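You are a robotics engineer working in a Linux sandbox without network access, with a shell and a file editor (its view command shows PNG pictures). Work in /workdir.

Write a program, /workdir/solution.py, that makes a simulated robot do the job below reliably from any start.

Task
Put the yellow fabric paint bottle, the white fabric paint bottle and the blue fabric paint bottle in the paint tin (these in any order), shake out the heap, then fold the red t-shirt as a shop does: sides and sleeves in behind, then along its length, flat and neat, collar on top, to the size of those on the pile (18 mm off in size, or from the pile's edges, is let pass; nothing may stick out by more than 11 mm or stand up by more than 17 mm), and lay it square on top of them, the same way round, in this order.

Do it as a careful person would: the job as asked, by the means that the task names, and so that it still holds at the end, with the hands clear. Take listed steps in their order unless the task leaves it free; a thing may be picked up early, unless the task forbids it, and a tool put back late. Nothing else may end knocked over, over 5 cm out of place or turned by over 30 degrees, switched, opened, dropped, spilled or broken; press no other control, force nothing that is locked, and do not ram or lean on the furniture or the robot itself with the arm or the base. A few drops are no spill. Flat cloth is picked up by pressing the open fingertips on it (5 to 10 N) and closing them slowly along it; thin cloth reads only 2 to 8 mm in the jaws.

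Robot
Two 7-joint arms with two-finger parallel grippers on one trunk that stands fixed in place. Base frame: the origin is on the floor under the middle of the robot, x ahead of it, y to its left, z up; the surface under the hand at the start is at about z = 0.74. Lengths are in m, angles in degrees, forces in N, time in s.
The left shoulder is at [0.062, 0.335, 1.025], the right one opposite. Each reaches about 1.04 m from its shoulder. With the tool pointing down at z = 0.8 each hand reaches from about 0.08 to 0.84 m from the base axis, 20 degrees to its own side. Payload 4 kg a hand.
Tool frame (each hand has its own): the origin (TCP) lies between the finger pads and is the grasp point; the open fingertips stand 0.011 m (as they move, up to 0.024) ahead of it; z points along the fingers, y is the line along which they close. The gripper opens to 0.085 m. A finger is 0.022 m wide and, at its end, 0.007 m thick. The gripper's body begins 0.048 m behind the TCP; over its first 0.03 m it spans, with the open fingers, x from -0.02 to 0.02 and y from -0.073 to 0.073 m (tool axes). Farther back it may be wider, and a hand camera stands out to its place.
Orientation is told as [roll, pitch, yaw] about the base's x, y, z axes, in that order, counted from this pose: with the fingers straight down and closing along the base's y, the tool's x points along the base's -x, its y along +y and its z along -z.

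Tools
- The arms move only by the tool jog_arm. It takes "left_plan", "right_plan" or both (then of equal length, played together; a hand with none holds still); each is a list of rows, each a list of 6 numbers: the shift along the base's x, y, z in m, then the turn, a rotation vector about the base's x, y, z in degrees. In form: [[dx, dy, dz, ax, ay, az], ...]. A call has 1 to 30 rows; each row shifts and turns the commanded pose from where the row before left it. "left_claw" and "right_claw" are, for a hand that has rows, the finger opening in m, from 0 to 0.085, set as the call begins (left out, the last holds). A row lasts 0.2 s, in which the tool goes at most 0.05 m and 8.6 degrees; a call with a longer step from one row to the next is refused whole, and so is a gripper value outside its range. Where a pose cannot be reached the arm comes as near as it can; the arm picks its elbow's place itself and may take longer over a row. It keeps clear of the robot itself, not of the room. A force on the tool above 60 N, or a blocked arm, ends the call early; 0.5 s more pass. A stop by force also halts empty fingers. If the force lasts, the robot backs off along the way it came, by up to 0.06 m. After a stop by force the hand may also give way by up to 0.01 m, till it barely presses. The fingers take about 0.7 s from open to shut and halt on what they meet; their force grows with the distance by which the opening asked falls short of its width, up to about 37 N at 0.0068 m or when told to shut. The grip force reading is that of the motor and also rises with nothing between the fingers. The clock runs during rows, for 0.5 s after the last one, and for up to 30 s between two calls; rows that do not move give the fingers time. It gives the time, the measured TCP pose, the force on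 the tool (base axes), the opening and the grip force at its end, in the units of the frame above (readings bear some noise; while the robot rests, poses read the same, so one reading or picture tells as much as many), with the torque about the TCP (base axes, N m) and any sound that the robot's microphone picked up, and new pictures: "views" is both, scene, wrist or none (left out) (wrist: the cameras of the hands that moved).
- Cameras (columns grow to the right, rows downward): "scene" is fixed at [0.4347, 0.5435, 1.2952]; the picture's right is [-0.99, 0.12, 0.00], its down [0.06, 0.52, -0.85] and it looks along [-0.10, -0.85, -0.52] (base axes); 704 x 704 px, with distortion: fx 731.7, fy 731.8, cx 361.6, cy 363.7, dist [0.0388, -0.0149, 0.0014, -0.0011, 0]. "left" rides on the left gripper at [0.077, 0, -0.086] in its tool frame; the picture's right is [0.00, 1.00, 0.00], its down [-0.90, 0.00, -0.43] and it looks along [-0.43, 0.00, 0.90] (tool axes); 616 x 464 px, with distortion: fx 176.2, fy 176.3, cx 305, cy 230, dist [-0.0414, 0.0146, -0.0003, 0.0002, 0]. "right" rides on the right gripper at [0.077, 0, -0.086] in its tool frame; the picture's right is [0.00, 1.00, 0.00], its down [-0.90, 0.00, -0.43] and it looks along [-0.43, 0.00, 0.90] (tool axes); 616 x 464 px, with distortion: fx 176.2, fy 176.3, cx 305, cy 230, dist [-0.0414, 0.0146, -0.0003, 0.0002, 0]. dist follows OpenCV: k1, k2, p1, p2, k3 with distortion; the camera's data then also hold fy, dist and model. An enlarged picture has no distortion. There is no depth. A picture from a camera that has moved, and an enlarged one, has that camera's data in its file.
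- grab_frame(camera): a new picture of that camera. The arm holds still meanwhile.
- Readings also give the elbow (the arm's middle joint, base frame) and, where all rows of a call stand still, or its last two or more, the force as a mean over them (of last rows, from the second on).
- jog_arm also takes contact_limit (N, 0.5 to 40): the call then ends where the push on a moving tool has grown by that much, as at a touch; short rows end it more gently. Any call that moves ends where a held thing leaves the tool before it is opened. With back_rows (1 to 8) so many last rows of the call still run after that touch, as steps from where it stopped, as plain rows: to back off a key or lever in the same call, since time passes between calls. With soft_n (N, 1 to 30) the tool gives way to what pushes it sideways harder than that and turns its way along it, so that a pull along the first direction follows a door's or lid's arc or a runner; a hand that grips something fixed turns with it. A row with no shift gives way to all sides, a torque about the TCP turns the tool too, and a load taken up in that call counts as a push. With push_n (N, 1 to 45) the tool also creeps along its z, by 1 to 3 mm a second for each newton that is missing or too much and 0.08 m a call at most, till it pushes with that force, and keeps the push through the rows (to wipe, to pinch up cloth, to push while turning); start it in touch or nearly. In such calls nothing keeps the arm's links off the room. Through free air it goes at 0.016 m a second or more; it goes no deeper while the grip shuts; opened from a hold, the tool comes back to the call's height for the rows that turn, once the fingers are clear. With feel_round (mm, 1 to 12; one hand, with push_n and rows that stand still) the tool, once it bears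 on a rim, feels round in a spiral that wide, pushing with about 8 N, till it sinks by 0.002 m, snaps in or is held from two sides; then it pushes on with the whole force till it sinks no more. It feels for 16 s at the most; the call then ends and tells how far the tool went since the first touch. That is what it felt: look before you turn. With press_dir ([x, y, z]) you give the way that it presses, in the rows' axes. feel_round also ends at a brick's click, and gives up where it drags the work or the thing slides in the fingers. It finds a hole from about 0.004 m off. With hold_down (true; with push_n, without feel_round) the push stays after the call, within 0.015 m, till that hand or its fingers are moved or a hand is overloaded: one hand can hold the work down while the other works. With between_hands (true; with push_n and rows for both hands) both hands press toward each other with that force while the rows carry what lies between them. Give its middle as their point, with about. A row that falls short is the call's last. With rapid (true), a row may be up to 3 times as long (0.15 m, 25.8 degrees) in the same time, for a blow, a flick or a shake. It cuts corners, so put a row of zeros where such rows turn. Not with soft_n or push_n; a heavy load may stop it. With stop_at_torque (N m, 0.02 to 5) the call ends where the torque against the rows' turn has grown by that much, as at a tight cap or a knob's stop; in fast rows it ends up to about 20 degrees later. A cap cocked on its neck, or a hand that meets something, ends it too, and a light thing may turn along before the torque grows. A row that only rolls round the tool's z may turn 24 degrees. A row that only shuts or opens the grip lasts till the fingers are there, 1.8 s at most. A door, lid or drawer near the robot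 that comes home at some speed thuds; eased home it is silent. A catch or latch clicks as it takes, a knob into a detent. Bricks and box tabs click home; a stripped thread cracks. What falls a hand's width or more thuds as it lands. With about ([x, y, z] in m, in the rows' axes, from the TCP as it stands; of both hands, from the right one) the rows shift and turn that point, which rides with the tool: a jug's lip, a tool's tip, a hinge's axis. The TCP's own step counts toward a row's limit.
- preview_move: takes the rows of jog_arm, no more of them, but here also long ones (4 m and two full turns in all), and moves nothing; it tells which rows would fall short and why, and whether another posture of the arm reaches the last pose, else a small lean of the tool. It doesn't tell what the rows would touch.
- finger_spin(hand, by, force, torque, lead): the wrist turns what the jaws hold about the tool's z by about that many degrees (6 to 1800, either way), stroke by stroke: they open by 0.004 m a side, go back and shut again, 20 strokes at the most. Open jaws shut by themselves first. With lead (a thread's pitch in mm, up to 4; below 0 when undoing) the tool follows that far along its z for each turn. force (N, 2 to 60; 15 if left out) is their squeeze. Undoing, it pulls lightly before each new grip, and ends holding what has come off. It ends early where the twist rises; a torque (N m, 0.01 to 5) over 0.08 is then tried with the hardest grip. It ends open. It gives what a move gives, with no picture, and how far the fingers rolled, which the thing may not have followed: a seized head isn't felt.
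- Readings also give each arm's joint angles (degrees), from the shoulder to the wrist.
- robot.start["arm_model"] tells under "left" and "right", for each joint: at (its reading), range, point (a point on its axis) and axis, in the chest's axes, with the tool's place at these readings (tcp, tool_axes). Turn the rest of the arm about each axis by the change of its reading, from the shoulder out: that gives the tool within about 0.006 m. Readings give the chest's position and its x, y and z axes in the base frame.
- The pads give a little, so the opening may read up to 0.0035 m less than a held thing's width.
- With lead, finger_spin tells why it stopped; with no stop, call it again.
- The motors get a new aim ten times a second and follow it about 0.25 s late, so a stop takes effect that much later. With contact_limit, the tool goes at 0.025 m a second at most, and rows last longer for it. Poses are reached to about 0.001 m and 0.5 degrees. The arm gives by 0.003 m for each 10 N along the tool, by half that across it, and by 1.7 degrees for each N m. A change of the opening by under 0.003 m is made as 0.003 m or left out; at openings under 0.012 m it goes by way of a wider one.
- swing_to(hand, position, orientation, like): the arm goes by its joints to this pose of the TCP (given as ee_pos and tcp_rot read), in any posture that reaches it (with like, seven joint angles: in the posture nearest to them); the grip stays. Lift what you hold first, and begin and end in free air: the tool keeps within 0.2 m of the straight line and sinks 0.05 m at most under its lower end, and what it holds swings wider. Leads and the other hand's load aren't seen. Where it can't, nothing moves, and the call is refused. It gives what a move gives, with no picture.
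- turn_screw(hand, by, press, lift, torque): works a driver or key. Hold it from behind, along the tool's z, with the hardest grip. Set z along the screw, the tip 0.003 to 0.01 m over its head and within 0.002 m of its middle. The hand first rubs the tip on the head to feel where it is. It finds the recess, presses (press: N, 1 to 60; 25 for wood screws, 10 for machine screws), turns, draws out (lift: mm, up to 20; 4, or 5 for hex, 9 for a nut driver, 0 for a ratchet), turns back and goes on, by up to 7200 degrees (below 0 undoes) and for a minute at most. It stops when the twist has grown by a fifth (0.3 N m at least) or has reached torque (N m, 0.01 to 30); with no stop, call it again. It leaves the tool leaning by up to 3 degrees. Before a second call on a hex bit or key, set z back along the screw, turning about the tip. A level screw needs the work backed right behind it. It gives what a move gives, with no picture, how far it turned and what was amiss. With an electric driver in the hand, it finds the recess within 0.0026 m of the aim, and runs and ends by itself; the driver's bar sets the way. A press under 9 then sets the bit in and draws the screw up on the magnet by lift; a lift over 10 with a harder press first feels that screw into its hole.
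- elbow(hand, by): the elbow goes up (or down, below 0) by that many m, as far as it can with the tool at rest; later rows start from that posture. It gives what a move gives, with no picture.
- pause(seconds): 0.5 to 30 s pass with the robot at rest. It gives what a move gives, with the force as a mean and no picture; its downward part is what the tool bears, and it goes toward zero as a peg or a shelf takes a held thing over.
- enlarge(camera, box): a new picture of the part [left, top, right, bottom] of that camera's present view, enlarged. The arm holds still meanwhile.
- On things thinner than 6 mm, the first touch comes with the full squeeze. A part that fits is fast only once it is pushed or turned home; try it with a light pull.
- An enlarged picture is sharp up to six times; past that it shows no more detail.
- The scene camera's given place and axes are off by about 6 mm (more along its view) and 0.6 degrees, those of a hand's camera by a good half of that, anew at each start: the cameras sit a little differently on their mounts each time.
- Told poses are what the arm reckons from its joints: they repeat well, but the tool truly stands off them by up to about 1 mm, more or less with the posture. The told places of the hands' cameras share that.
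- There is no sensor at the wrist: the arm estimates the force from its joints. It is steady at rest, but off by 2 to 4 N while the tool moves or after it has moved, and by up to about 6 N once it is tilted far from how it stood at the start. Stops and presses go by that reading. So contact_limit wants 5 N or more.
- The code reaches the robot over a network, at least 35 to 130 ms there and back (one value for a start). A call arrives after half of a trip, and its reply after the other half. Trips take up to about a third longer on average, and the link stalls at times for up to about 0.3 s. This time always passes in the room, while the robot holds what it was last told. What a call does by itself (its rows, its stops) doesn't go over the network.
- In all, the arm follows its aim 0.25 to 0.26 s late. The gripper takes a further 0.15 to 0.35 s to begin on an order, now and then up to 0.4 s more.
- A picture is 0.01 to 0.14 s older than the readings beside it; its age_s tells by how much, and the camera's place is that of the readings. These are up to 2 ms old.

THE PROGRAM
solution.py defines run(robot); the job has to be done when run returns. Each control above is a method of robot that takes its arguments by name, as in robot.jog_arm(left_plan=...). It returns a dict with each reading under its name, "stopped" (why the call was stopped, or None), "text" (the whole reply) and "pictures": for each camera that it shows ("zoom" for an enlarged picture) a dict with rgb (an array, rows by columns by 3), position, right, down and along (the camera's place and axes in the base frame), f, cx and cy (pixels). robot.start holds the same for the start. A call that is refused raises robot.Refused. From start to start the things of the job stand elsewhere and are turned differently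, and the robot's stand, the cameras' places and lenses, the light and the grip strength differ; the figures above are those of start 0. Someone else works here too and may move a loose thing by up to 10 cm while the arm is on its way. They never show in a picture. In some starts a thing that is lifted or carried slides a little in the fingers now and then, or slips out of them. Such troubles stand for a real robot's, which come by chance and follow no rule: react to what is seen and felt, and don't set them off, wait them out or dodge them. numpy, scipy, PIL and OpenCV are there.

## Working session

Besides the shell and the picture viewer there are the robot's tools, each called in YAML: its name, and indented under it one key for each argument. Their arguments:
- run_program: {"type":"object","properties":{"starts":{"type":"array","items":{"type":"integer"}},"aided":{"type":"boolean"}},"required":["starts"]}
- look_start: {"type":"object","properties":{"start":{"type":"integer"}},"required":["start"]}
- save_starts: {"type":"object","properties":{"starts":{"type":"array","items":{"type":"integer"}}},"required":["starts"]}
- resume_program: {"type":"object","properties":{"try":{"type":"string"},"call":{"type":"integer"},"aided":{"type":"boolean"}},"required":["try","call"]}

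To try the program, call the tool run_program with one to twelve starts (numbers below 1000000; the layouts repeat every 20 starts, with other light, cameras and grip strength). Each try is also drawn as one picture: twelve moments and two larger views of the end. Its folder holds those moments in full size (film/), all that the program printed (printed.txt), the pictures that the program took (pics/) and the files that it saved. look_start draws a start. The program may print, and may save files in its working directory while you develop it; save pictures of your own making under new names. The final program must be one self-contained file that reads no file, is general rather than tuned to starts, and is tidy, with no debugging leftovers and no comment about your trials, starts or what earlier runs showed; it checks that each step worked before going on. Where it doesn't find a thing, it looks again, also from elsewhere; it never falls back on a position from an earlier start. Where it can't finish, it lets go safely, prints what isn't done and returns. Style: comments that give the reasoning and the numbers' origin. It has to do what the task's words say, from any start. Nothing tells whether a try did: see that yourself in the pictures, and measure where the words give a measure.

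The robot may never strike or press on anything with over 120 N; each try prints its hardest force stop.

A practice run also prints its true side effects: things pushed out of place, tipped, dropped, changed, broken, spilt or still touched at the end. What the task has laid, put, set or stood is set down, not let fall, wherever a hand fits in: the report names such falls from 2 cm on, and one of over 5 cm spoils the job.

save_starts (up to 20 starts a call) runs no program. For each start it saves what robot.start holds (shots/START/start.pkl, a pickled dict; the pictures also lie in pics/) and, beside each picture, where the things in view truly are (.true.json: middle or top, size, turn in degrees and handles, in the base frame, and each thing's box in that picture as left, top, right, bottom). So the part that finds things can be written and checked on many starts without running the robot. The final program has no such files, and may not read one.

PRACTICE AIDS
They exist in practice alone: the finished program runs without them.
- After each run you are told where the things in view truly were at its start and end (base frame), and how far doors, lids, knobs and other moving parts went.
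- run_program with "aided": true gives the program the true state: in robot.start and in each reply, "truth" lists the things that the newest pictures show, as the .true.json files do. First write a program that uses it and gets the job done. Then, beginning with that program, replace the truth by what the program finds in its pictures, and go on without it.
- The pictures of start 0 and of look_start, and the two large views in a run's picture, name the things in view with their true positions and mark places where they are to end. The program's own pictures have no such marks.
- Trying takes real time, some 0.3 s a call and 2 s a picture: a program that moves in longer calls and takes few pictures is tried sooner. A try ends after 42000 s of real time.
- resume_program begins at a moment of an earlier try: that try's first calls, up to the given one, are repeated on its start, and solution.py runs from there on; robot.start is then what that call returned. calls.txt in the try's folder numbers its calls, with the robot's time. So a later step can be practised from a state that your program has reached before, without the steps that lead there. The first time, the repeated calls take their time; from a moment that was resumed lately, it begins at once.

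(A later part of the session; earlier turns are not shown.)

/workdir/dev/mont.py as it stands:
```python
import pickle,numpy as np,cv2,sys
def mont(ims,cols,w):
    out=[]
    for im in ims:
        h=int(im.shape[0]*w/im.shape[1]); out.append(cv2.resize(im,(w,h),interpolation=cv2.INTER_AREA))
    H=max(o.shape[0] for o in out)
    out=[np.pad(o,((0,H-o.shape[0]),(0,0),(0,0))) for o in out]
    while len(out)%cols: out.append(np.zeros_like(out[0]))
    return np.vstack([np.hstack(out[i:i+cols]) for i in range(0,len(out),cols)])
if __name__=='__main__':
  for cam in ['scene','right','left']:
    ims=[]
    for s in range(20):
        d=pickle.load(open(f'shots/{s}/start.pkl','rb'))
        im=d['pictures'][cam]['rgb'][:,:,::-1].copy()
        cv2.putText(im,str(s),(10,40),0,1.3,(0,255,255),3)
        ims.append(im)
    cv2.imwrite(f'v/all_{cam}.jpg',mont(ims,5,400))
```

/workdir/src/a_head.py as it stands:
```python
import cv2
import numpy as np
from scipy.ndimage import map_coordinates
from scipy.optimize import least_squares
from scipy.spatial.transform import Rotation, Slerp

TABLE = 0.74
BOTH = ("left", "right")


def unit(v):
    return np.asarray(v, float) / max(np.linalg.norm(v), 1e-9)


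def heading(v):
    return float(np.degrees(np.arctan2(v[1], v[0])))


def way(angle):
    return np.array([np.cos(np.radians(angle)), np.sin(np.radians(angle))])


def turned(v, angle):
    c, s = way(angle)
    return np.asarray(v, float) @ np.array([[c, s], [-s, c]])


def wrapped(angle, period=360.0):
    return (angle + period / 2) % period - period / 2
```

```bash
cd /workdir; cut -c1-330 runs/007_start0/log.txt | sed -n 1,200p | grep -v '^[0-9]* \(enlarge\|grab\)' | sed -n 22,175p
```

```text
25 jog_a t=47.0 real=138 {'right_claw': 0}  | r [0.406, -0.543, 0.772] F[-1.3, 2.3, -0.6] w0.0053
26 jog_a t=48.8 real=147   | r [0.389, -0.737, 0.771] F[-0.9, 4.7, 4.1] w0.0047
27 jog_a t=49.9 real=151 {'right_claw': 0.022}  | r [0.391, -0.737, 0.77] F[-0.8, 1.6, 0.7] w0.022
28 jog_a t=51.1 real=154   | r [0.39, -0.737, 0.881] F[-0.2, 0.3, 0.7] w0.022
29 jog_a t=53.4 real=159 {'left_claw': 0.085, 'right_claw': 0.085}  | l [0.501, 0.2, 1.024] F[-1.2, -0.5, -0.3] w0.0853 | r [0.518, -0.33, 1.174] F[-0.8, 1.1, -1.2] w0.0853
31 jog_a t=56.9 real=173 {'right_claw': 0.05}  | r [0.477, -0.271, 0.77] F[0.2, 1.4, 0.6] w0.0505
      shirt [[0.497, -0.43, 0.742], [0.468, -0.385, 0.742], [0.475, -0.252, 0.741], [0.548, -0.376, 0.745]] [0.492, -0.327, 0.797] 0.16 0.859 
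32 jog_a t=58.0 real=208 {'push_n': 7}  | r [0.478, -0.272, 0.765] F[-0.3, 0.7, 3.1] w0.0505
      shirt [[0.497, -0.43, 0.742], [0.468, -0.385, 0.742], [0.476, -0.251, 0.741], [0.548, -0.376, 0.745]] [0.492, -0.326, 0.797] 0.16 0.858 
33 jog_a t=63.6 real=402 {'push_n': 7, 'right_claw': 0}  | r [0.477, -0.272, 0.768] F[-1.9, 0.2, 7.3] w0.0056
      shirt [[0.497, -0.43, 0.742], [0.468, -0.385, 0.742], [0.477, -0.247, 0.743], [0.548, -0.376, 0.745]] [0.495, -0.324, 0.795] 0.15 0.857 
34 jog_a t=67.0 real=507   | l [0.5, 0.3, 1.074] F[-0.5, -2.1, -2.0] w0.0853 | r [0.662, -0.059, 1.402] F[-0.1, -0.3, -1.4] w0.0053
      shirt [[0.669, -0.063, 0.867], [0.708, -0.09, 1.027], [0.679, -0.028, 1.397], [0.695, -0.15, 0.922]] [0.746, -0.046, 1.164] 0.1 1.404 
35 jog_a t=72.1 real=663   | l [0.595, -0.045, 1.004] F[-0.4, -0.9, -1.8] w0.0853 | r [0.55, -0.62, 0.864] F[-0.7, 0.7, 0.7] w0.0053
      shirt [[0.629, -0.159, 0.742], [0.622, -0.368, 0.76], [0.554, -0.595, 0.838], [0.604, -0.306, 0.747]] [0.671, -0.517, 0.742] 0.43 0.858 
      shirt [[0.629, -0.159, 0.742], [0.622, -0.368, 0.76], [0.553, -0.595, 0.838], [0.604, -0.306, 0.747]] [0.671, -0.517, 0.742] 0.43 0.858 
tail [ 0.628 -0.156] [ 0.62449457 -0.17802717]
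37 jog_a t=74.8 real=736 {'left_claw': 0.05}  | l [0.621, -0.175, 0.771] F[-0.7, -0.2, 0.3] w0.0505
      shirt [[0.629, -0.159, 0.742], [0.622, -0.368, 0.76], [0.554, -0.595, 0.838], [0.604, -0.306, 0.747]] [0.671, -0.517, 0.742] 0.43 0.858 
38 jog_a t=76.0 real=767 {'push_n': 7}  | l [0.623, -0.177, 0.765] F[-2.1, 0.2, 3.9] w0.0505
      shirt [[0.629, -0.159, 0.743], [0.622, -0.368, 0.76], [0.554, -0.595, 0.838], [0.604, -0.306, 0.747]] [0.671, -0.517, 0.742] 0.42 0.858 
39 jog_a t=78.3 real=842 {'push_n': 7, 'left_claw': 0}  | l [0.623, -0.179, 0.768] F[-2.1, -1.5, 7.5] w0.004
      shirt [[0.619, -0.174, 0.747], [0.622, -0.367, 0.759], [0.553, -0.595, 0.838], [0.604, -0.306, 0.747]] [0.671, -0.517, 0.742] 0.41 0.858 
40 jog_a t=81.5 real=926   | l [0.744, -0.098, 1.18] F[0.2, -1.2, -0.6] w0.004 | r [0.852, -0.546, 1.186] F[1.6, 1.2, 0.5] w0.0053
      shirt [[0.748, -0.103, 1.159], [0.834, -0.274, 0.967], [0.867, -0.528, 1.16], [0.793, -0.258, 0.855]] [0.886, -0.484, 0.966] 0.16 1.188 
41 jog_a t=83.1 real=965   | l [0.743, -0.099, 1.179] F[1.4, -1.4, -0.1] w0.004 | r [0.852, -0.546, 1.187] F[2.0, -0.2, -0.4] w0.0053
      shirt [[0.748, -0.103, 1.158], [0.842, -0.273, 0.967], [0.868, -0.527, 1.161], [0.798, -0.257, 0.854]] [0.887, -0.486, 0.965] 0.16 1.187 
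42 jog_a t=87.1 real=1077   | l [0.4, -0.199, 0.781] F[-1.2, -0.2, -0.4] w0.004 | r [0.511, -0.64, 0.78] F[-1.5, 1.8, 0.9] w0.0053
      shirt [[0.39, -0.195, 0.761], [0.631, -0.336, 0.766], [0.504, -0.617, 0.754], [0.71, -0.263, 0.746]] [0.692, -0.534, 0.742] 0.59 0.777 
43 jog_a t=89.3 real=1122 {'left_claw': 0.04, 'right_claw': 0.04}  | l [0.4, -0.199, 0.781] F[-1.3, 0.0, -0.5] w0.04 | r [0.51, -0.641, 0.779] F[-1.1, 1.3, 0.4] w0.04
      shirt [[0.394, -0.184, 0.759], [0.631, -0.336, 0.766], [0.503, -0.615, 0.755], [0.71, -0.263, 0.746]] [0.692, -0.534, 0.742] 0.6 0.774 
44 jog_a t=90.5 real=1139   | l [0.4, -0.199, 0.84] F[-0.2, -1.8, -0.5] w0.04 | r [0.509, -0.641, 0.84] F[0.0, 0.9, 0.2] w0.04
      shirt [[0.394, -0.184, 0.759], [0.631, -0.336, 0.766], [0.503, -0.615, 0.754], [0.71, -0.263, 0.746]] [0.692, -0.534, 0.742] 0.6 0.774 
45 jog_a t=94.0 real=1149 {'left_claw': 0.085, 'right_claw': 0.085}  | l [0.5, 0.201, 1.024] F[-0.8, -1.2, -0.4] w0.0853 | r [0.518, -0.329, 1.174] F[-0.7, 0.1, 0.3] w0.0853
46 elbow t=95.2 real=1152   | r [0.519, -0.329, 1.174] F[-0.7, 0.7, -0.2] w0.0853 right hand out of reach, approached as far as the arm can: row 1
[30.2, 19.6, 48.7, 64.5, -16.2, 96.7, 13.5]
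fit [   0.529   -0.251 -121.949 -165.54    -0.326] 0.9542673107890499
grasp [ 0.39578243 -0.18996653] [ 0.70117476 -0.26780097]
48 jog_a t=98.7 real=1169 {'left_claw': 0.045, 'right_claw': 0.045}  | l [0.385, -0.188, 0.774] F[-0.1, -2.1, 0.9] w0.0453 | r [0.7, -0.269, 0.771] F[0.3, 1.3, -0.9] w0.0453
      shirt [[0.394, -0.184, 0.759], [0.631, -0.336, 0.766], [0.503, -0.615, 0.754], [0.709, -0.263, 0.746]] [0.692, -0.534, 0.742] 0.6 0.774 
49 jog_a t=99.8 real=1193 {'push_n': 7}  | l [0.388, -0.188, 0.768] F[0.4, -1.5, 1.0] w0.0453 | r [0.701, -0.268, 0.764] F[0.0, 0.6, 3.2] w0.0456
      shirt [[0.393, -0.184, 0.758], [0.631, -0.336, 0.766], [0.503, -0.615, 0.754], [0.709, -0.263, 0.746]] [0.692, -0.534, 0.742] 0.6 0.774 
50 jog_a t=102.2 real=1276 {'push_n': 7, 'left_claw': 0, 'right_claw': 0}  | l [0.39, -0.189, 0.766] F[-1.5, 0.8, 7.3] w0.0037 | r [0.701, -0.27, 0.766] F[-1.2, 0.1, 7.3] w0.0037
      shirt [[0.398, -0.191, 0.757], [0.635, -0.328, 0.767], [0.505, -0.607, 0.755], [0.706, -0.271, 0.757]] [0.693, -0.522, 0.742] 0.59 0.776 
side hold 0.3106577607055925 165.701600540139 168.46516214265486 {'left': np.float64(-14.17506719377998), 'right': np.float64(-14.399825466853269)}
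51 jog_a t=105.9 real=1417   | l [0.465, 0.014, 1.319] F[0.4, -1.2, -1.1] w0.0037 | r [0.758, -0.062, 1.31] F[0.5, 0.9, 0.5] w0.0037
      shirt [[0.472, 0.011, 1.309], [0.46, -0.01, 1.03], [0.658, -0.049, 0.822], [0.768, -0.061, 1.307]] [0.798, -0.096, 1.05] 0.14 1.325 
52 jog_a t=108.8 real=1520   | l [0.412, -0.242, 0.997] F[0.1, 0.8, -0.5] w0.0031 | r [0.72, -0.32, 1.004] F[-0.3, 1.7, -1.3] w0.0037
      shirt [[0.419, -0.25, 0.989], [0.386, -0.277, 0.742], [0.641, -0.079, 0.741], [0.725, -0.322, 0.995]] [0.754, -0.291, 0.742] 0.33 1.01 
53 jog_a t=110.8 real=1590   | l [0.362, -0.488, 0.775] F[0.2, -1.3, -0.7] w0.0031 | r [0.674, -0.565, 0.781] F[-0.4, 1.4, 0.1] w0.0037
      shirt [[0.369, -0.496, 0.767], [0.371, -0.317, 0.742], [0.644, -0.093, 0.742], [0.678, -0.566, 0.772]] [0.753, -0.336, 0.742] 0.69 0.788 
54 jog_a t=112.2 real=1622 {'left_claw': 0.04, 'right_claw': 0.04}  | l [0.362, -0.489, 0.775] F[-1.5, -1.8, 0.7] w0.04 | r [0.673, -0.566, 0.781] F[-0.5, 1.2, -0.3] w0.0403
      shirt [[0.37, -0.487, 0.763], [0.371, -0.317, 0.742], [0.644, -0.093, 0.742], [0.667, -0.581, 0.76]] [0.753, -0.336, 0.742] 0.71 0.776 
55 jog_a t=113.3 real=1641   | l [0.346, -0.45, 0.817] F[-1.5, -0.6, -1.1] w0.0403 | r [0.673, -0.565, 0.841] F[-0.4, 1.4, 0.3] w0.0403
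      shirt [[0.366, -0.516, 0.779], [0.371, -0.317, 0.742], [0.644, -0.093, 0.742], [0.667, -0.591, 0.748]] [0.753, -0.336, 0.742] 0.72 0.785 
56 jog_a t=117.3 real=1661 {'left_claw': 0.085, 'right_claw': 0.085}  | l [0.5, 0.2, 1.025] F[-1.3, -0.8, -2.0] w0.0853 | r [0.518, -0.33, 1.174] F[0.4, 1.0, -0.5] w0.0853
57 elbow t=118.8 real=1664   | r [0.518, -0.33, 1.173] F[0.4, 1.6, -0.1] w0.0853 right hand out of reach, approached as far as the arm can: row 1
[17.2, 17.3, 27.1, 64.0, -8.7, 95.5, 7.2]
flat [ 0.299 -0.357  1.489  0.     5.   ] 0.7263751763046544
61 jog_a t=124.3 real=1699 {'left_claw': 0.04, 'right_claw': 0.04}  | l [0.317, -0.496, 0.771] F[-1.5, -1.3, 0.8] w0.04 | r [0.642, -0.6, 0.772] F[-0.4, 0.9, -1.1] w0.04
      shirt [[0.367, -0.516, 0.779], [0.371, -0.317, 0.742], [0.644, -0.093, 0.742], [0.666, -0.59, 0.749]] [0.753, -0.336, 0.742] 0.72 0.785 
62 jog_a t=125.5 real=1717 {'push_n': 7}  | l [0.318, -0.502, 0.764] F[-1.1, -0.1, 1.5] w0.04 | r [0.642, -0.6, 0.765] F[-0.5, 0.8, 2.0] w0.0403
      shirt [[0.367, -0.516, 0.779], [0.371, -0.317, 0.742], [0.644, -0.093, 0.742], [0.665, -0.589, 0.749]] [0.753, -0.336, 0.742] 0.72 0.785 
63 jog_a t=127.0 real=1754 {'push_n': 7, 'left_claw': 0, 'right_claw': 0}  | l [0.318, -0.502, 0.765] F[-1.4, 0.1, 1.8] w0.0 | r [0.644, -0.599, 0.766] F[-1.8, 1.4, 6.4] w0.0015
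      shirt [[0.37, -0.552, 0.764], [0.371, -0.317, 0.742], [0.647, -0.098, 0.741], [0.667, -0.597, 0.755]] [0.754, -0.346, 0.742] 0.75 0.775 
64 jog_a t=131.5 real=1885   | l [0.315, -0.397, 0.775] F[-1.2, -0.7, -1.5] w0.0 | r [0.634, -0.314, 0.77] F[1.1, 0.8, 1.8] w0.0015
      shirt [[0.363, -0.529, 0.782], [0.371, -0.317, 0.742], [0.647, -0.098, 0.741], [0.65, -0.342, 0.753]] [0.755, -0.344, 0.742] 0.58 0.788 
65 jog_a t=132.7 real=1920 {'left_claw': 0.03, 'right_claw': 0.03}  | l [0.315, -0.397, 0.775] F[-1.0, -0.8, -1.6] w0.0301 | r [0.634, -0.314, 0.771] F[2.7, 1.0, 3.3] w0.0301
      shirt [[0.366, -0.535, 0.781], [0.371, -0.317, 0.742], [0.647, -0.098, 0.741], [0.648, -0.34, 0.754]] [0.757, -0.34, 0.742] 0.59 0.787 
66 jog_a t=137.2 real=2045   | l [0.303, -0.358, 0.819] F[-0.7, -1.5, -2.0] w0.0301 | r [0.633, -0.28, 0.82] F[0.4, 1.6, 0.7] w0.0295
      shirt [[0.366, -0.534, 0.78], [0.371, -0.317, 0.742], [0.647, -0.098, 0.741], [0.647, -0.34, 0.754]] [0.758, -0.339, 0.742] 0.59 0.787 
67 jog_a t=140.5 real=2054 {'left_claw': 0.085, 'right_claw': 0.085}  | l [0.5, 0.2, 1.025] F[-0.5, 0.2, -1.3] w0.0853 | r [0.518, -0.33, 1.174] F[0.0, 1.5, -0.2] w0.0853
68 elbow t=142.5 real=2059   | l [0.5, 0.199, 1.025] F[-1.2, 0.3, -1.3] w0.0853
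[-18.5, 33.0, -59.9, 82.2, -151.4, -80.9, 153.5]
69 elbow t=143.3 real=2062   | r [0.518, -0.33, 1.174] F[-0.1, 1.3, 0.0] w0.0853 right hand out of reach, approached as far as the arm can: row 1
[25.0, 18.2, 39.0, 64.4, -12.2, 96.0, 10.5]
after right fold: left edge shift -0.0939742975827716 right edge -0.12722964302641737
71 jog_a t=146.4 real=2077 {'left_claw': 0.04, 'right_claw': 0.04}  | l [0.624, -0.192, 0.774] F[-0.6, -0.7, -0.3] w0.0403 | r [0.313, -0.296, 0.772] F[-1.5, 1.7, 0.5] w0.0409
      shirt [[0.366, -0.534, 0.781], [0.371, -0.317, 0.742], [0.647, -0.098, 0.741], [0.647, -0.34, 0.754]] [0.758, -0.339, 0.742] 0.59 0.787 
72 jog_a t=147.6 real=2100 {'push_n': 7}  | l [0.627, -0.192, 0.767] F[-1.2, -0.5, 3.9] w0.0403 | r [0.313, -0.296, 0.765] F[-0.8, 2.1, 0.6] w0.0409
      shirt [[0.366, -0.534, 0.781], [0.371, -0.317, 0.742], [0.647, -0.098, 0.741], [0.647, -0.34, 0.754]] [0.759, -0.34, 0.742] 0.59 0.787 
73 jog_a t=153.1 real=2252 {'push_n': 7, 'left_claw': 0, 'right_claw': 0}  | l [0.629, -0.192, 0.769] F[-1.1, -0.1, 7.1] w0.004 | r [0.313, -0.296, 0.764] F[-1.4, 1.6, 6.9] w0.0
      shirt [[0.361, -0.526, 0.78], [0.371, -0.317, 0.742], [0.637, -0.112, 0.744], [0.648, -0.335, 0.754]] [0.759, -0.335, 0.742] 0.57 0.787 
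74 jog_a t=157.3 real=2441   | l [0.623, -0.448, 0.77] F[1.8, 0.9, 10.0] w0.0037 | r [0.315, -0.39, 0.774] F[-2.0, 0.6, 0.7] w0.0
      shirt [[0.36, -0.531, 0.777], [0.398, -0.307, 0.742], [0.651, -0.396, 0.769], [0.657, -0.373, 0.753]] [0.768, -0.362, 0.742] 0.34 0.813 
75 jog_a t=159.7 real=2526 {'left_claw': 0.03, 'right_claw': 0.03}  | l [0.622, -0.45, 0.777] F[1.1, -2.6, 3.9] w0.0291 | r [0.315, -0.39, 0.774] F[-1.9, 0.6, 0.8] w0.0301
      shirt [[0.36, -0.531, 0.777], [0.398, -0.307, 0.742], [0.653, -0.391, 0.768], [0.659, -0.369, 0.753]] [0.771, -0.36, 0.742] 0.34 0.803 
76 jog_a t=160.8 real=2575   | l [0.579, -0.41, 0.778] F[2.6, -1.6, 1.4] w0.0295 | r [0.316, -0.424, 0.823] F[-2.4, 0.9, 0.0] w0.0301
      shirt [[0.361, -0.542, 0.771], [0.364, -0.314, 0.742], [0.614, -0.351, 0.766], [0.621, -0.331, 0.753]] [0.734, -0.325, 0.742] 0.33 0.804 
77 jog_a t=165.5 real=2692 {'left_claw': 0.085, 'right_claw': 0.085}  | l [0.5, 0.2, 1.024] F[-2.3, -1.5, -1.4] w0.0853 | r [0.519, -0.329, 1.173] F[-1.6, 0.6, -0.6] w0.0849
      shirt [[0.456, -0.415, 0.781], [0.356, -0.238, 0.742], [0.598, -0.07, 0.759], [0.587, -0.088, 0.751]] [0.688, -0.037, 0.742] 0.36 0.793 
78 elbow t=166.3 real=2695   | l [0.5, 0.2, 1.023] F[-2.4, -1.5, -1.5] w0.0853 left hand out of reach, approached as far as the arm can: row 1
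[3.0, 23.4, -20.2, 82.8, 8.4, 75.5, -8.9]
strip [ 0.51647141 -0.18297943] -40.49222946166992 [0.22852261 0.47369419]
82 jog_a t=170.9 real=2723 {'left_claw': 0.04, 'right_claw': 0.04}  | l [0.503, -0.055, 0.774] F[-4.1, -0.4, -1.8] w0.04 | r [0.392, -0.185, 0.774] F[-0.3, 0.2, 0.8] w0.0403
83 jog_a t=172.1 real=2755 {'push_n': 7}  | l [0.502, -0.057, 0.77] F[-1.5, 2.8, 7.8] w0.0403 | r [0.393, -0.184, 0.767] F[-0.5, 0.6, 1.1] w0.0403
84 jog_a t=173.8 real=2818 {'push_n': 7, 'left_claw': 0, 'right_claw': 0}  | l [0.501, -0.059, 0.772] F[-1.9, 0.3, 8.6] w0.0 | r [0.394, -0.184, 0.767] F[-1.2, 0.2, 7.6] w0.0037
      shirt [[0.449, -0.412, 0.779], [0.345, -0.214, 0.742], [0.598, -0.071, 0.76], [0.587, -0.088, 0.751]] [0.688, -0.037, 0.742] 0.35 0.793 
85 jog_a t=174.9 real=2850  stopped in row 3 (left hand): the held thing left the tool; the commanded pose is now the measured one | l [0.536, -0.088, 0.81] F[-3.1, -0.9, -1.5] w0.0 | r [0.43, -0.215, 0.818] F[-0.7, 2.5, -0.5] w0.0037
      shirt [[0.448, -0.413, 0.779], [0.379, -0.22, 0.78], [0.598, -0.071, 0.76], [0.587, -0.088, 0.751]] [0.688, -0.037, 0.742] 0.32 0.815 
86 jog_a t=176.3 real=2881 {'left_claw': 0.03, 'right_claw': 0.03}  | l [0.536, -0.088, 0.81] F[-3.5, -0.8, -1.2] w0.0301 | r [0.429, -0.215, 0.818] F[-1.2, 2.2, -0.8] w0.0304
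      shirt [[0.448, -0.412, 0.779], [0.373, -0.197, 0.764], [0.598, -0.071, 0.76], [0.587, -0.088, 0.751]] [0.688, -0.037, 0.742] 0.33 0.81 
87 jog_a t=177.3 real=2901   | l [0.555, -0.066, 0.863] F[-2.5, -1.4, -1.4] w0.0301 | r [0.423, -0.223, 0.878] F[-0.2, 2.3, 0.0] w0.0304
      shirt [[0.448, -0.412, 0.779], [0.352, -0.202, 0.741], [0.598, -0.071, 0.76], [0.587, -0.088, 0.751]] [0.688, -0.037, 0.742] 0.35 0.794 
88 jog_a t=180.5 real=2915 {'left_claw': 0.085, 'right_claw': 0.085}  | l [0.5, 0.2, 1.024] F[-1.6, -1.9, -1.0] w0.0853 | r [0.518, -0.33, 1.174] F[-0.5, -0.6, 0.5] w0.0849
      shirt [[0.448, -0.412, 0.779], [0.352, -0.202, 0.741], [0.598, -0.071, 0.76], [0.587, -0.088, 0.751]] [0.688, -0.037, 0.742] 0.35 0.793 
89 elbow t=183.0 real=2922   | r [0.518, -0.33, 1.174] F[-0.9, 0.0, 0.0] w0.0849 right hand out of reach, approached as far as the arm can: row 1
[-6.9, 17.3, -10.5, 62.9, 3.5, 95.1, -2.6]
packet [ 0.51175721 -0.17969919] -41.76898956298828 [0.23387387 0.4700365 ]
93 jog_a t=186.5 real=2938 {'right_claw': 0.022}  | r [0.39, -0.738, 0.785] F[-1.8, 1.4, -0.4] w0.022
94 jog_a t=187.7 real=2942 {'contact_limit': 8}  | r [0.39, -0.737, 0.771] F[-0.9, 2.1, 0.2] w0.022
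95 jog_a t=189.0 real=2949 {'right_claw': 0}  | r [0.39, -0.737, 0.771] F[-1.0, 2.4, 0.5] w0.0053
96 jog_a t=195.6 real=2996   | r [0.246, -0.833, 0.771] F[1.4, -0.6, 2.1] w0.0047
97 jog_a t=198.1 real=3016  stopped in row 9 (right hand): the force on the tool passed its limit at 96 N (the readings are from after the | r [0.192, -0.61, 0.779] F[-1.0, 0.4, 1.4] w0.0 right hand out of reach, approached as far as the arm can: row 9 (row 9: joint 4 at its end (1 is at the shoulder); short by 0.016 m and 0.0 d
98 jog_a t=199.4 real=3024 {'right_claw': 0.022}  | r [0.193, -0.613, 0.78] F[-1.2, 2.0, 0.4] w0.022
99 jog_a t=200.7 real=3029   | r [0.193, -0.612, 0.89] F[-0.4, 1.3, -0.6] w0.022
100 jog_a t=205.8 real=3051 {'left_claw': 0.085, 'right_claw': 0.085}  | l [0.5, 0.2, 1.024] F[-0.8, -0.4, -0.5] w0.0853 | r [0.517, -0.33, 1.174] F[-0.7, 0.9, -1.2] w0.0853
101 elbow t=207.8 real=3061   | r [0.517, -0.33, 1.174] F[-1.0, 1.7, -1.3] w0.0853 right hand out of reach, approached as far as the arm can: row 1
[148.6, -19.6, 135.0, 64.8, 14.5, 95.5, -9.1]
pile [ 0.227 -0.407] 1.0 91.0
103 jog_a t=212.5 real=3098 {'left_claw': 0.04, 'right_claw': 0.04}  | l [0.498, -0.048, 0.789] F[-3.4, 0.5, -0.8] w0.0403 | r [0.384, -0.177, 0.812] F[-1.0, 0.8, 0.7] w0.0403 right hand out of reach, approached as far as the arm can: row 19 (row 19: joint 1, 7 at its end (1 is at the shoulder); short by 0.024 m and 0.0 degrees)
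104 jog_a t=213.7 real=3104 {'push_n': 7}  | l [0.495, -0.051, 0.779] F[-2.3, -0.3, -0.4] w0.0403 | r [0.385, -0.176, 0.807] F[-0.9, 1.3, 0.4] w0.0403
105 jog_a t=215.0 real=3114 {'push_n': 7, 'left_claw': 0, 'right_claw': 0}  | l [0.495, -0.051, 0.779] F[-2.7, 0.1, -0.5] w0.0 | r [0.386, -0.177, 0.807] F[-1.1, 1.7, -0.1] w0.0
106 jog_a t=220.1 real=3151   | l [0.185, -0.266, 1.061] F[-2.6, -0.4, -2.5] w0.0 | r [0.141, -0.439, 1.062] F[1.3, 1.8, -0.1] w0.0 left hand out of reach, approached as far as the arm can: row 18 (row 18: the arm would meet the other arm; short by 0.024 m and 2.0 degrees)
107 jog_a t=220.9 real=3161   | l [0.184, -0.267, 1.061] F[-2.2, -0.2, -2.1] w0.0 | r [0.13, -0.453, 1.051] F[0.4, 2.3, -0.1] w0.0 left hand out of reach, approached as far as the arm can: row 1 (row 1: the arm would meet the other arm; short by 0.028 m and 2.0 degrees)
108 jog_a t=222.3 real=3172 {'left_claw': 0.035, 'right_claw': 0.035}  | l [0.184, -0.267, 1.061] F[-2.7, -0.3, -1.5] w0.0347 | r [0.131, -0.453, 1.052] F[-0.1, 1.8, -0.3] w0.0347
109 jog_a t=223.3 real=3179   | l [0.204, -0.245, 1.114] F[-2.1, -0.9, -2.4] w0.0347 | r [0.123, -0.46, 1.111] F[0.2, 1.6, -1.2] w0.0347
110 jog_a t=226.1 real=3198 {'left_claw': 0.085, 'right_claw': 0.085}  | l [0.203, -0.122, 1.141] F[-3.4, -1.4, -1.9] w0.0853 | r [0.12, -0.454, 1.181] F[0.9, 0.4, -0.3] w0.0853 right hand out of reach, approached as far as the arm can: row 3 (row 3: joint 3, 6 at its end (1 is at the shoulder); short by 0.004 m and 11.0 degrees
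111 elbow t=227.5 real=3206   | l [0.203, -0.122, 1.141] F[-3.0, -0.8, -3.0] w0.0853 left hand out of reach, approached as far as the arm can: row 1
[32.7, 16.8, -31.1, 78.5, -18.1, 77.1, 38.9]
112 elbow t=228.3 real=3211   | r [0.12, -0.454, 1.181] F[1.0, 0.1, -0.3] w0.0853 right hand out of reach, approached as far as the arm can: row 1
[24.6, 34.7, 175.5, 105.8, -22.6, 117.4, 48.7]
laid [ 0.45834748 -0.26159948] 24.98123550415039 [0.20936845 0.25984103]
116 jog_a t=230.2 real=3224 {'right_claw': 0.022}  | r [0.154, -0.46, 1.056] F[1.2, 1.4, 0.3] w0.0217 right hand out of reach, approached as far as the arm can: row 5 (row 5: the arm would meet the robot's body; short by 0.014 m and 4.0 degrees)
117 jog_a t=236.7 real=3257 {'contact_limit': 8}  | r [0.178, -0.464, 0.919] F[-1.6, 2.9, 0.7] w0.0217 right hand out of reach, approached as far as the arm can: row 4 (row 4: joint 4 at its end (1 is at the shoulder); short by 0.026 m and 5.0 degrees)
118 jog_a t=237.9 real=3264 {'right_claw': 0}  | r [0.178, -0.464, 0.919] F[-1.5, 2.8, 0.9] w0.0
119 jog_a t=244.5 real=3313   | r [0.572, -0.787, 0.771] F[-0.6, 0.5, -0.3] w0.0
120 jog_a t=247.9 real=3335   | r [0.406, -0.543, 0.771] F[0.2, 0.9, 0.9] w0.0
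121 jog_a t=249.2 real=3343 {'right_claw': 0.022}  | r [0.406, -0.544, 0.771] F[0.5, 0.8, 0.8] w0.0217
122 jog_a t=250.4 real=3348   | r [0.406, -0.542, 0.881] F[0.2, 0.8, -0.8] w0.022
123 jog_a t=251.9 real=3355   | r [0.401, -0.676, 1.074] F[-1.4, 1.0, -1.0] w0.022
```

View /workdir/runs/007_start1/film.png

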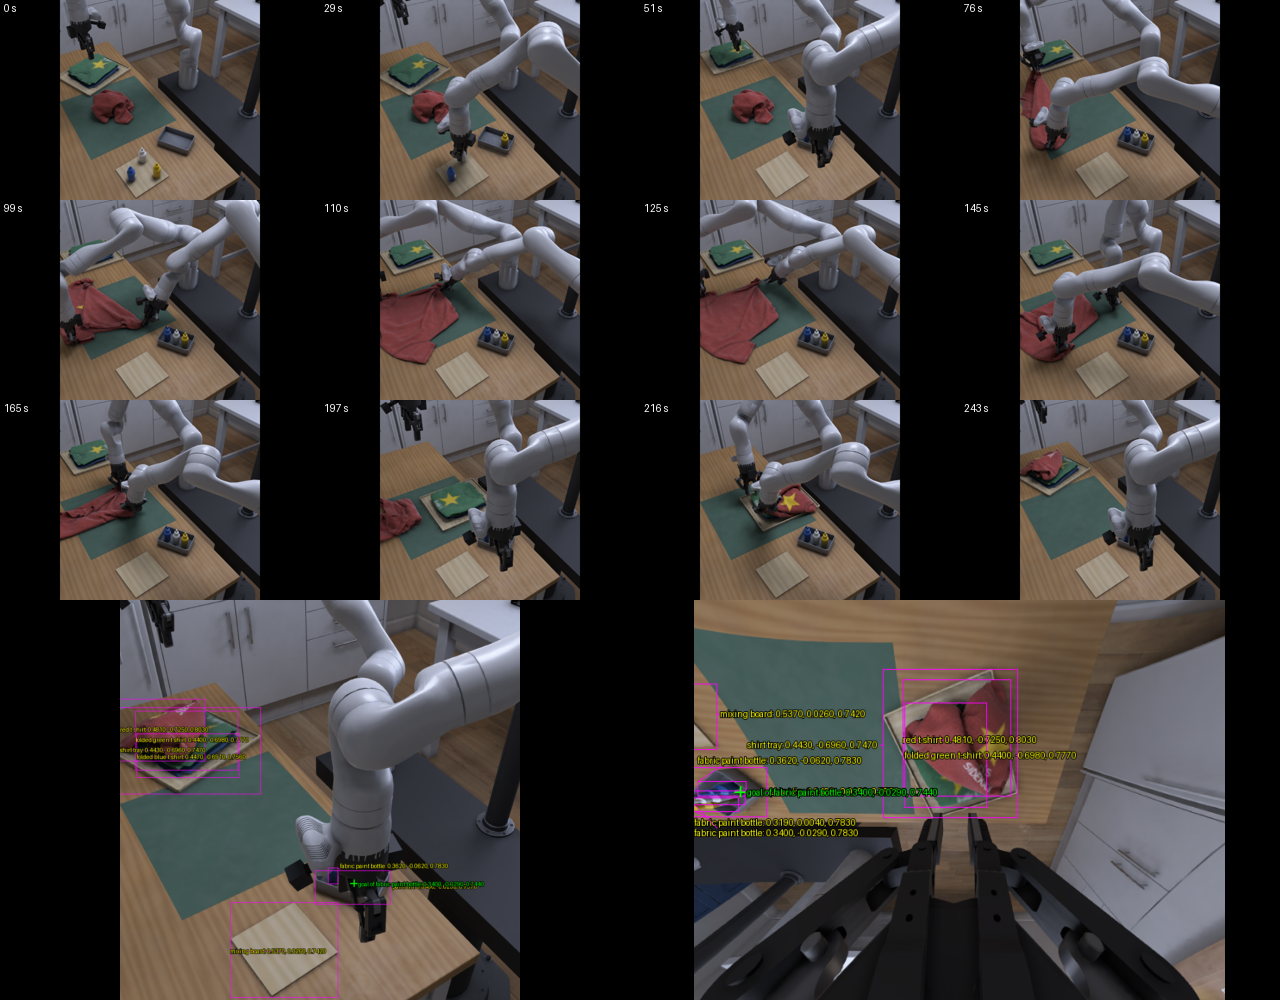

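```bash
cd /workdir; cat dev/tv.py dev/m.py dev/fit.py; ls runs/007_start1/pics | grep png | tr '\n' ' '; for s in 0 1 2 3 4 5; do echo; echo == $s; grep -E '^(fit|flat|grasp|side hold|strip|packet|after|laid|tail)' runs/007_start$s/log.txt | cut -c1-150; ls runs/007_start$s/pics | grep 'zoom.png' | tr '\n' ' '; done
```

```text
"""tv.py out cols width files... : rectified top views"""
import sys; sys.path.insert(0,'/workdir/dev')
from cam import *; from mont import mont
ims=[]
for f in sys.argv[4:]:
    im=topview(load(f),0.745,(0.2,1.0),(-0.75,0.15),0.9/int(sys.argv[3])); cv2.putText(im,f.split('/')[1][2:]+'/'+f.split('/')[-1][:-4],(30,35),0,0.6,(0,255,255),2); ims.append(im)
cv2.imwrite(sys.argv[1],mont(ims,int(sys.argv[2]),int(sys.argv[3])),[1,88])
import sys,cv2,numpy as np,os
sys.path.insert(0,os.path.dirname(__file__))
from mont import mont
out,cols,w=sys.argv[1],int(sys.argv[2]),int(sys.argv[3])
ims=[]
for f in sys.argv[4:]:
    im=cv2.imread(f); cv2.putText(im,'/'.join(f.split('/')[-3:]).replace('pics/','').replace('.png',''),(5,20),0,0.6,(0,255,255),2); ims.append(im)
cv2.imwrite(out,mont(ims,cols,w),[1,88])
"""fit.py out cols pics... : draw the fitted pattern"""
import sys,time; sys.path.insert(0,'/workdir/dev')
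from cam import load; from mont import mont
exec(''.join(open('/workdir/src/'+f).read() for f in('a_head.py','b_view.py','c_shape.py')))
t=time.time(); lib=folded_shapes(); print('lib',time.time()-t)
ims=[]
for f in sys.argv[3:]:
    p=load(f); t=time.time(); v=top_view(p,0.745); m,ol=largest_patch(closed(opened(is_red(v),2),3))
    a=fit_flat(m,ol); b=fit_folded(m,ol,lib); oa,ob=a.overlap(m),b.overlap(m); print(f,'area %.3f flat %.3f fold %.3f'%(m.sum()*CELL**2,oa,ob),'%.2fs'%(time.time()-t),a.numbers[:3].round(3))
    L=a if oa>ob-0.01 else b
    im=cv2.resize(v[:,:,::-1],None,fx=2,fy=2,interpolation=cv2.INTER_CUBIC)
    px=lambda q:tuple(int(x) for x in((q-ORIGIN)/CELL*2+0.5)[::-1])
    for q0,q1 in zip(PATTERN,np.roll(PATTERN,-1,0)):
        for s in np.linspace(0,1,max(2,int(np.linalg.norm(q1-q0)/0.012))):
            q,l=L.where(q0+(q1-q0)*s); cv2.circle(im,px(q),1,(0,255,255) if l else (255,255,0),-1)
    im=np.ascontiguousarray(im[::-1,::-1][110:-50,170:-280]); cv2.putText(im,f[5:].replace('pics/','')[:-4]+' %.2f %.2f'%(oa,ob),(5,22),0,0.7,(0,255,255),2); ims.append(im)
cv2.imwrite(sys.argv[1],mont(ims,int(sys.argv[2]),min(830,1600//int(sys.argv[2]))),[1,88])
000_left.png 000_right.png 000_scene.png 003_left.png 004_zoom.png 007_right.png 008_zoom.png 038_zoom.png 042_right.png 042_scene.png 043_left.png 043_right.png 043_scene.png 044_left.png 044_right.png 044_scene.png 045_zoom.png 048_left.png 048_scene.png 051_left.png 051_right.png 051_scene.png 052_left.png 052_right.png 052_scene.png 057_zoom.png 060_left.png 060_right.png 060_scene.png 061_left.png 061_right.png 061_scene.png 062_left.png 062_right.png 062_scene.png 063_left.png 063_right.png 063_scene.png 064_left.png 064_right.png 064_scene.png 069_zoom.png 070_zoom.png 071_scene.png 075_left.png 075_right.png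 075_scene.png 076_left.png 076_right.png 076_scene.png 077_left.png 077_right.png 077_scene.png 081_zoom.png 085_left.png 085_right.png 085_scene.png 086_left.png 086_right.png 086_scene.png 087_left.png 087_right.png 087_scene.png 092_zoom.png 093_zoom.png 094_scene.png 097_left.png 097_right.png 097_scene.png 098_left.png 098_right.png 098_scene.png 099_left.png 099_right.png 099_scene.png 102_zoom.png 103_zoom.png 104_scene.png 116_zoom.png 119_left.png 119_right.png 119_scene.png 120_left.png 120_right.png 120_scene.png 121_left.png 121_right.png 121_scene.png 122_left.png 122_right.png 122_scene.png 126_zoom.png 127_zoom.png 128_scene.png 138_zoom.png 139_scene.png 
== 0
tail [ 0.628 -0.156] [ 0.62449457 -0.17802717]
fit [   0.529   -0.251 -121.949 -165.54    -0.326] 0.9542673107890499
grasp [ 0.39578243 -0.18996653] [ 0.70117476 -0.26780097]
side hold 0.3106577607055925 165.701600540139 168.46516214265486 {'left': np.float64(-14.17506719377998), 'right': np.float64(-14.399825466853269)}
flat [ 0.299 -0.357  1.489  0.     5.   ] 0.7263751763046544
after right fold: left edge shift -0.0939742975827716 right edge -0.12722964302641737
strip [ 0.51647141 -0.18297943] -40.49222946166992 [0.22852261 0.47369419]
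packet [ 0.51175721 -0.17969919] -41.76898956298828 [0.23387387 0.4700365 ]
laid [ 0.45834748 -0.26159948] 24.98123550415039 [0.20936845 0.25984103]
004_zoom.png 008_zoom.png 038_zoom.png 045_zoom.png 057_zoom.png 069_zoom.png 070_zoom.png 083_zoom.png 092_zoom.png 093_zoom.png 103_zoom.png 104_zoom.png 117_zoom.png 128_zoom.png 129_zoom.png 140_zoom.png 
== 1
tail [ 0.66  -0.172] [ 0.65536043 -0.19377778]
fit [   0.535   -0.248 -121.7   -164.746   -0.325] 0.944746087511977
grasp [ 0.40005243 -0.18937079] [ 0.7040463  -0.25778704]
side hold 0.3069384951725772 167.31645352725607 168.46516214265486 {'left': np.float64(-12.674974482230656), 'right': np.float64(-12.59991273349307)}
flat [ 0.303 -0.35   1.854  0.     5.   ] 0.7265925176946411
after right fold: left edge shift -0.06557479508303202 right edge -0.13194085441418732
strip [ 0.56938827 -0.40937114] -8.833412170410156 [0.40063696 0.26494143]
packet [ 0.6454347  -0.40619099] -12.030601501464844 [0.20946014 0.2831175 ]
laid [ 0.33626163 -0.31761707] -10.713127136230469 [0.22864675 0.22710651]
004_zoom.png 008_zoom.png 038_zoom.png 045_zoom.png 057_zoom.png 069_zoom.png 070_zoom.png 081_zoom.png 092_zoom.png 093_zoom.png 102_zoom.png 103_zoom.png 116_zoom.png 126_zoom.png 127_zoom.png 138_zoom.png 
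== 2
tail [ 0.692 -0.172] [ 0.67849744 -0.18948205]
fit [   0.556   -0.211 -125.602 -164.627   -0.319] 0.8984974958263773
grasp [ 0.40777111 -0.18127955] [ 0.65746392 -0.2059433 ]
side hold 0.2479289592068436 174.35882997115002 168.46516214265486 {'left': np.float64(-5.749680305511635), 'right': np.float64(-5.800261800052375)}
flat [ 0.259 -0.357  4.839  0.     5.   ] 0.6254019292604501
after right fold: left edge shift -0.10856689272399957 right edge -0.1450629448655276
strip [ 0.54635581 -0.42920218] -8.481605529785156 [0.34025512 0.26883434]
packet [ 0.5857341  -0.44427167] 8.746158599853516 [0.31932009 0.25652048]
laid [ 0.34738389 -0.29936923] -0.674041748046875 [0.25280604 0.19996263]
004_zoom.png 008_zoom.png 039_zoom.png 045_zoom.png 056_zoom.png 068_zoom.png 069_zoom.png 080_zoom.png 092_zoom.png 093_zoom.png 103_zoom.png 104_zoom.png 118_zoom.png 129_zoom.png 130_zoom.png 141_zoom.png 
== 3
tail [ 0.71  -0.166] [ 0.70379112 -0.18771279]
fit [   0.51    -0.218 -117.836 -163.041   -0.301] 0.8432010409889394
grasp [ 0.39647355 -0.19262469] [ 0.69411794 -0.23216216]
side hold 0.2971246147862963 172.43343383913236 168.46516214265486 {'left': np.float64(-7.5484862622211715), 'right': np.float64(-8.001047208184435)}
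flat [ 0.294 -0.34  -0.567  0.     5.   ] 0.6724068882659191
flat [ 0.294 -0.355  2.711  0.     5.   ] 0.6908759862431721
after right fold: left edge shift -0.099801722393077 right edge -0.12538311312879066
strip [ 0.52432731 -0.36237877] 17.899484634399414 [0.45396502 0.2376747 ]
packet [ 0.60294955 -0.35906475] 0.7345224022865295 [0.29430915 0.1770111 ]
laid [ 0.60194348 -0.35604366] 0.8184570074081421 [0.26431589 0.15904092]
004_zoom.png 008_zoom.png 038_zoom.png 045_zoom.png 055_zoom.png 068_zoom.png 069_zoom.png 080_zoom.png 089_zoom.png 101_zoom.png 102_zoom.png 112_zoom.png 113_zoom.png 126_zoom.png 137_zoom.png 138_zoom.png 149_zoom.png 
== 4
tail [ 0.706 -0.156] [ 0.70179946 -0.1783252 ]
fit [   0.576   -0.218 -124.929 -167.19    -0.36 ] 0.8066555740432613
grasp [ 0.41775843 -0.1981573 ] [ 0.69771948 -0.2383013 ]
side hold 0.27698738389416644 171.83990384954333 168.46516214265486 {'left': np.float64(-8.051824639194214), 'right': np.float64(-8.09973819994761)}
flat [ 0.271 -0.343  1.285  0.     5.   ] 0.6279856687898089
flat [ 0.273 -0.354  3.879  0.     5.   ] 0.6439317953861585
after right fold: left edge shift -0.10966943666450185 right edge -0.1340601213951437
strip [ 0.52295621 -0.35914339] 24.650588989257812 [0.41674721 0.21497847]
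packet [ 0.58987459 -0.33354529] 4.927114009857178 [0.28504623 0.17600239]
laid [ 0.59013832 -0.3326662 ] 5.389307498931885 [0.25749819 0.15801538]
004_zoom.png 008_zoom.png 038_zoom.png 045_zoom.png 056_zoom.png 069_zoom.png 070_zoom.png 082_zoom.png 091_zoom.png 103_zoom.png 104_zoom.png 115_zoom.png 116_zoom.png 129_zoom.png 139_zoom.png 140_zoom.png 151_zoom.png 
== 5
tail [ 0.64 -0.16] [ 0.63555914 -0.18194086]
fit [   0.555   -0.253 -122.31  -164.608   -0.328] 0.932984635501798
grasp [ 0.41093605 -0.18980233] [ 0.69804255 -0.26367849]
side hold 0.2922276388851141 165.57009745758603 168.46516214265486 {'left': np.float64(-14.326520201992977), 'right': np.float64(-14.701047204196911)}
flat [ 0.316 -0.319 -1.55   0.     5.   ] 0.6919983916365099
after right fold: left edge shift -0.07291278136033687 right edge -0.12745047552899094
strip [ 0.5634539  -0.34463382] 14.356776237487793 [0.47729247 0.24591778]
packet [ 0.641 -0.364] 0.0 [0.33  0.152]
laid [ 0.57860721 -0.43384482] 35.706687927246094 [0.16732592 0.14063091]
004_zoom.png 008_zoom.png 039_zoom.png 046_zoom.png 059_zoom.png 073_zoom.png 074_zoom.png 084_zoom.png 094_zoom.png 095_zoom.png 105_zoom.png 106_zoom.png 118_zoom.png 128_zoom.png 129_zoom.png 140_zoom.png 
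```

```bash
cd /workdir; r=runs/007_start; python3 dev/tv.py v/a.jpg 4 400 ${r}0/pics/057_zoom.png ${r}0/pics/069_zoom.png ${r}1/pics/057_zoom.png ${r}1/pics/069_zoom.png ${r}2/pics/056_zoom.png ${r}2/pics/068_zoom.png ${r}5/pics/059_zoom.png ${r}5/pics/073_zoom.png ${r}3/pics/055_zoom.png ${r}3/pics/068_zoom.png ${r}3/pics/080_zoom.png ${r}3/pics/089_zoom.png ${r}4/pics/056_zoom.png ${r}4/pics/069_zoom.png ${r}4/pics/082_zoom.png ${r}4/pics/091_zoom.png
```

```text
(no output)
```

View /workdir/v/a.jpg

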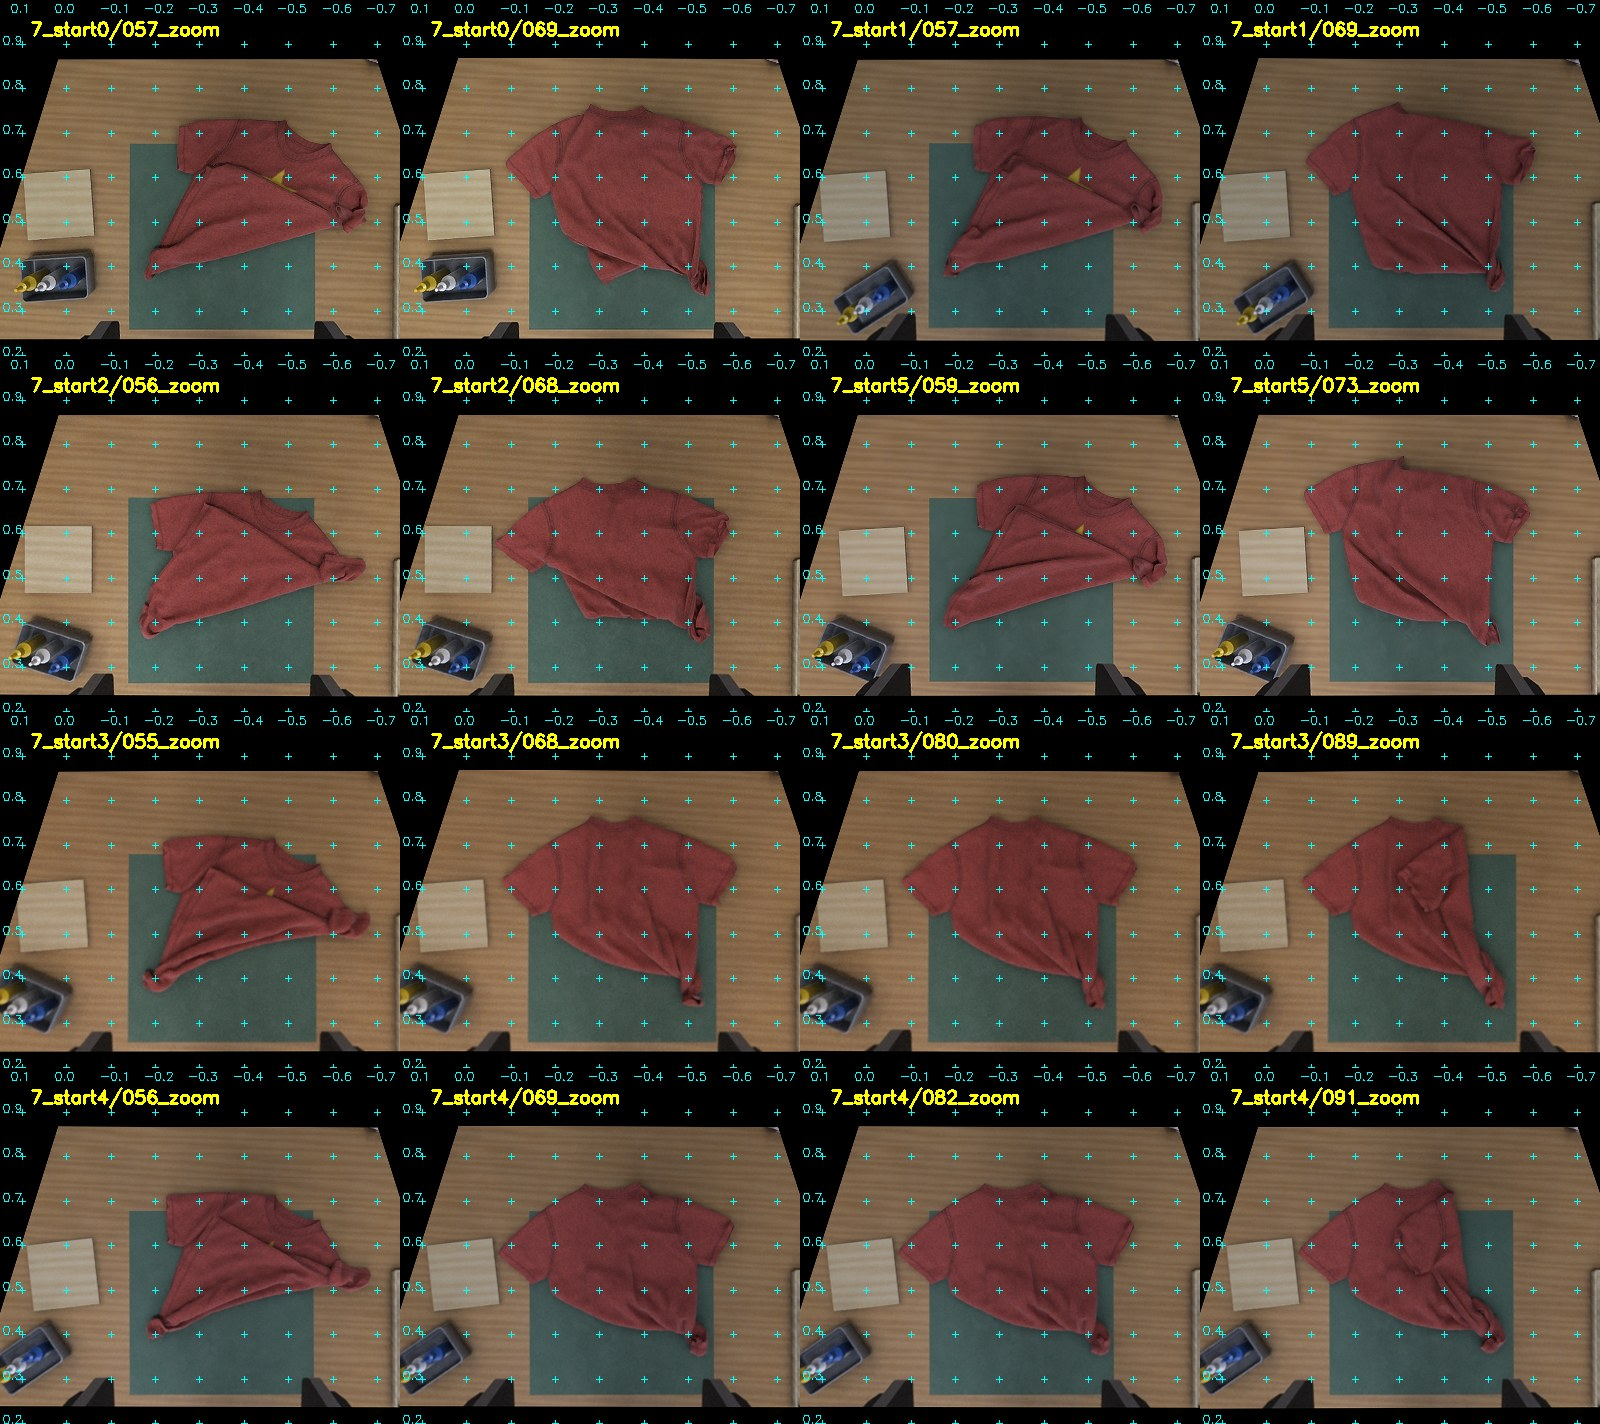

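```bash
cd /workdir; r=runs/007_start; python3 dev/m.py v/a.jpg 3 530 ${r}0/pics/070_zoom.png ${r}1/pics/070_zoom.png ${r}5/pics/074_zoom.png ${r}1/pics/060_left.png ${r}1/pics/060_right.png ${r}1/pics/061_scene.png ${r}1/pics/062_scene.png ${r}1/pics/063_right.png ${r}1/pics/064_right.png
```

```text
(no output)
```

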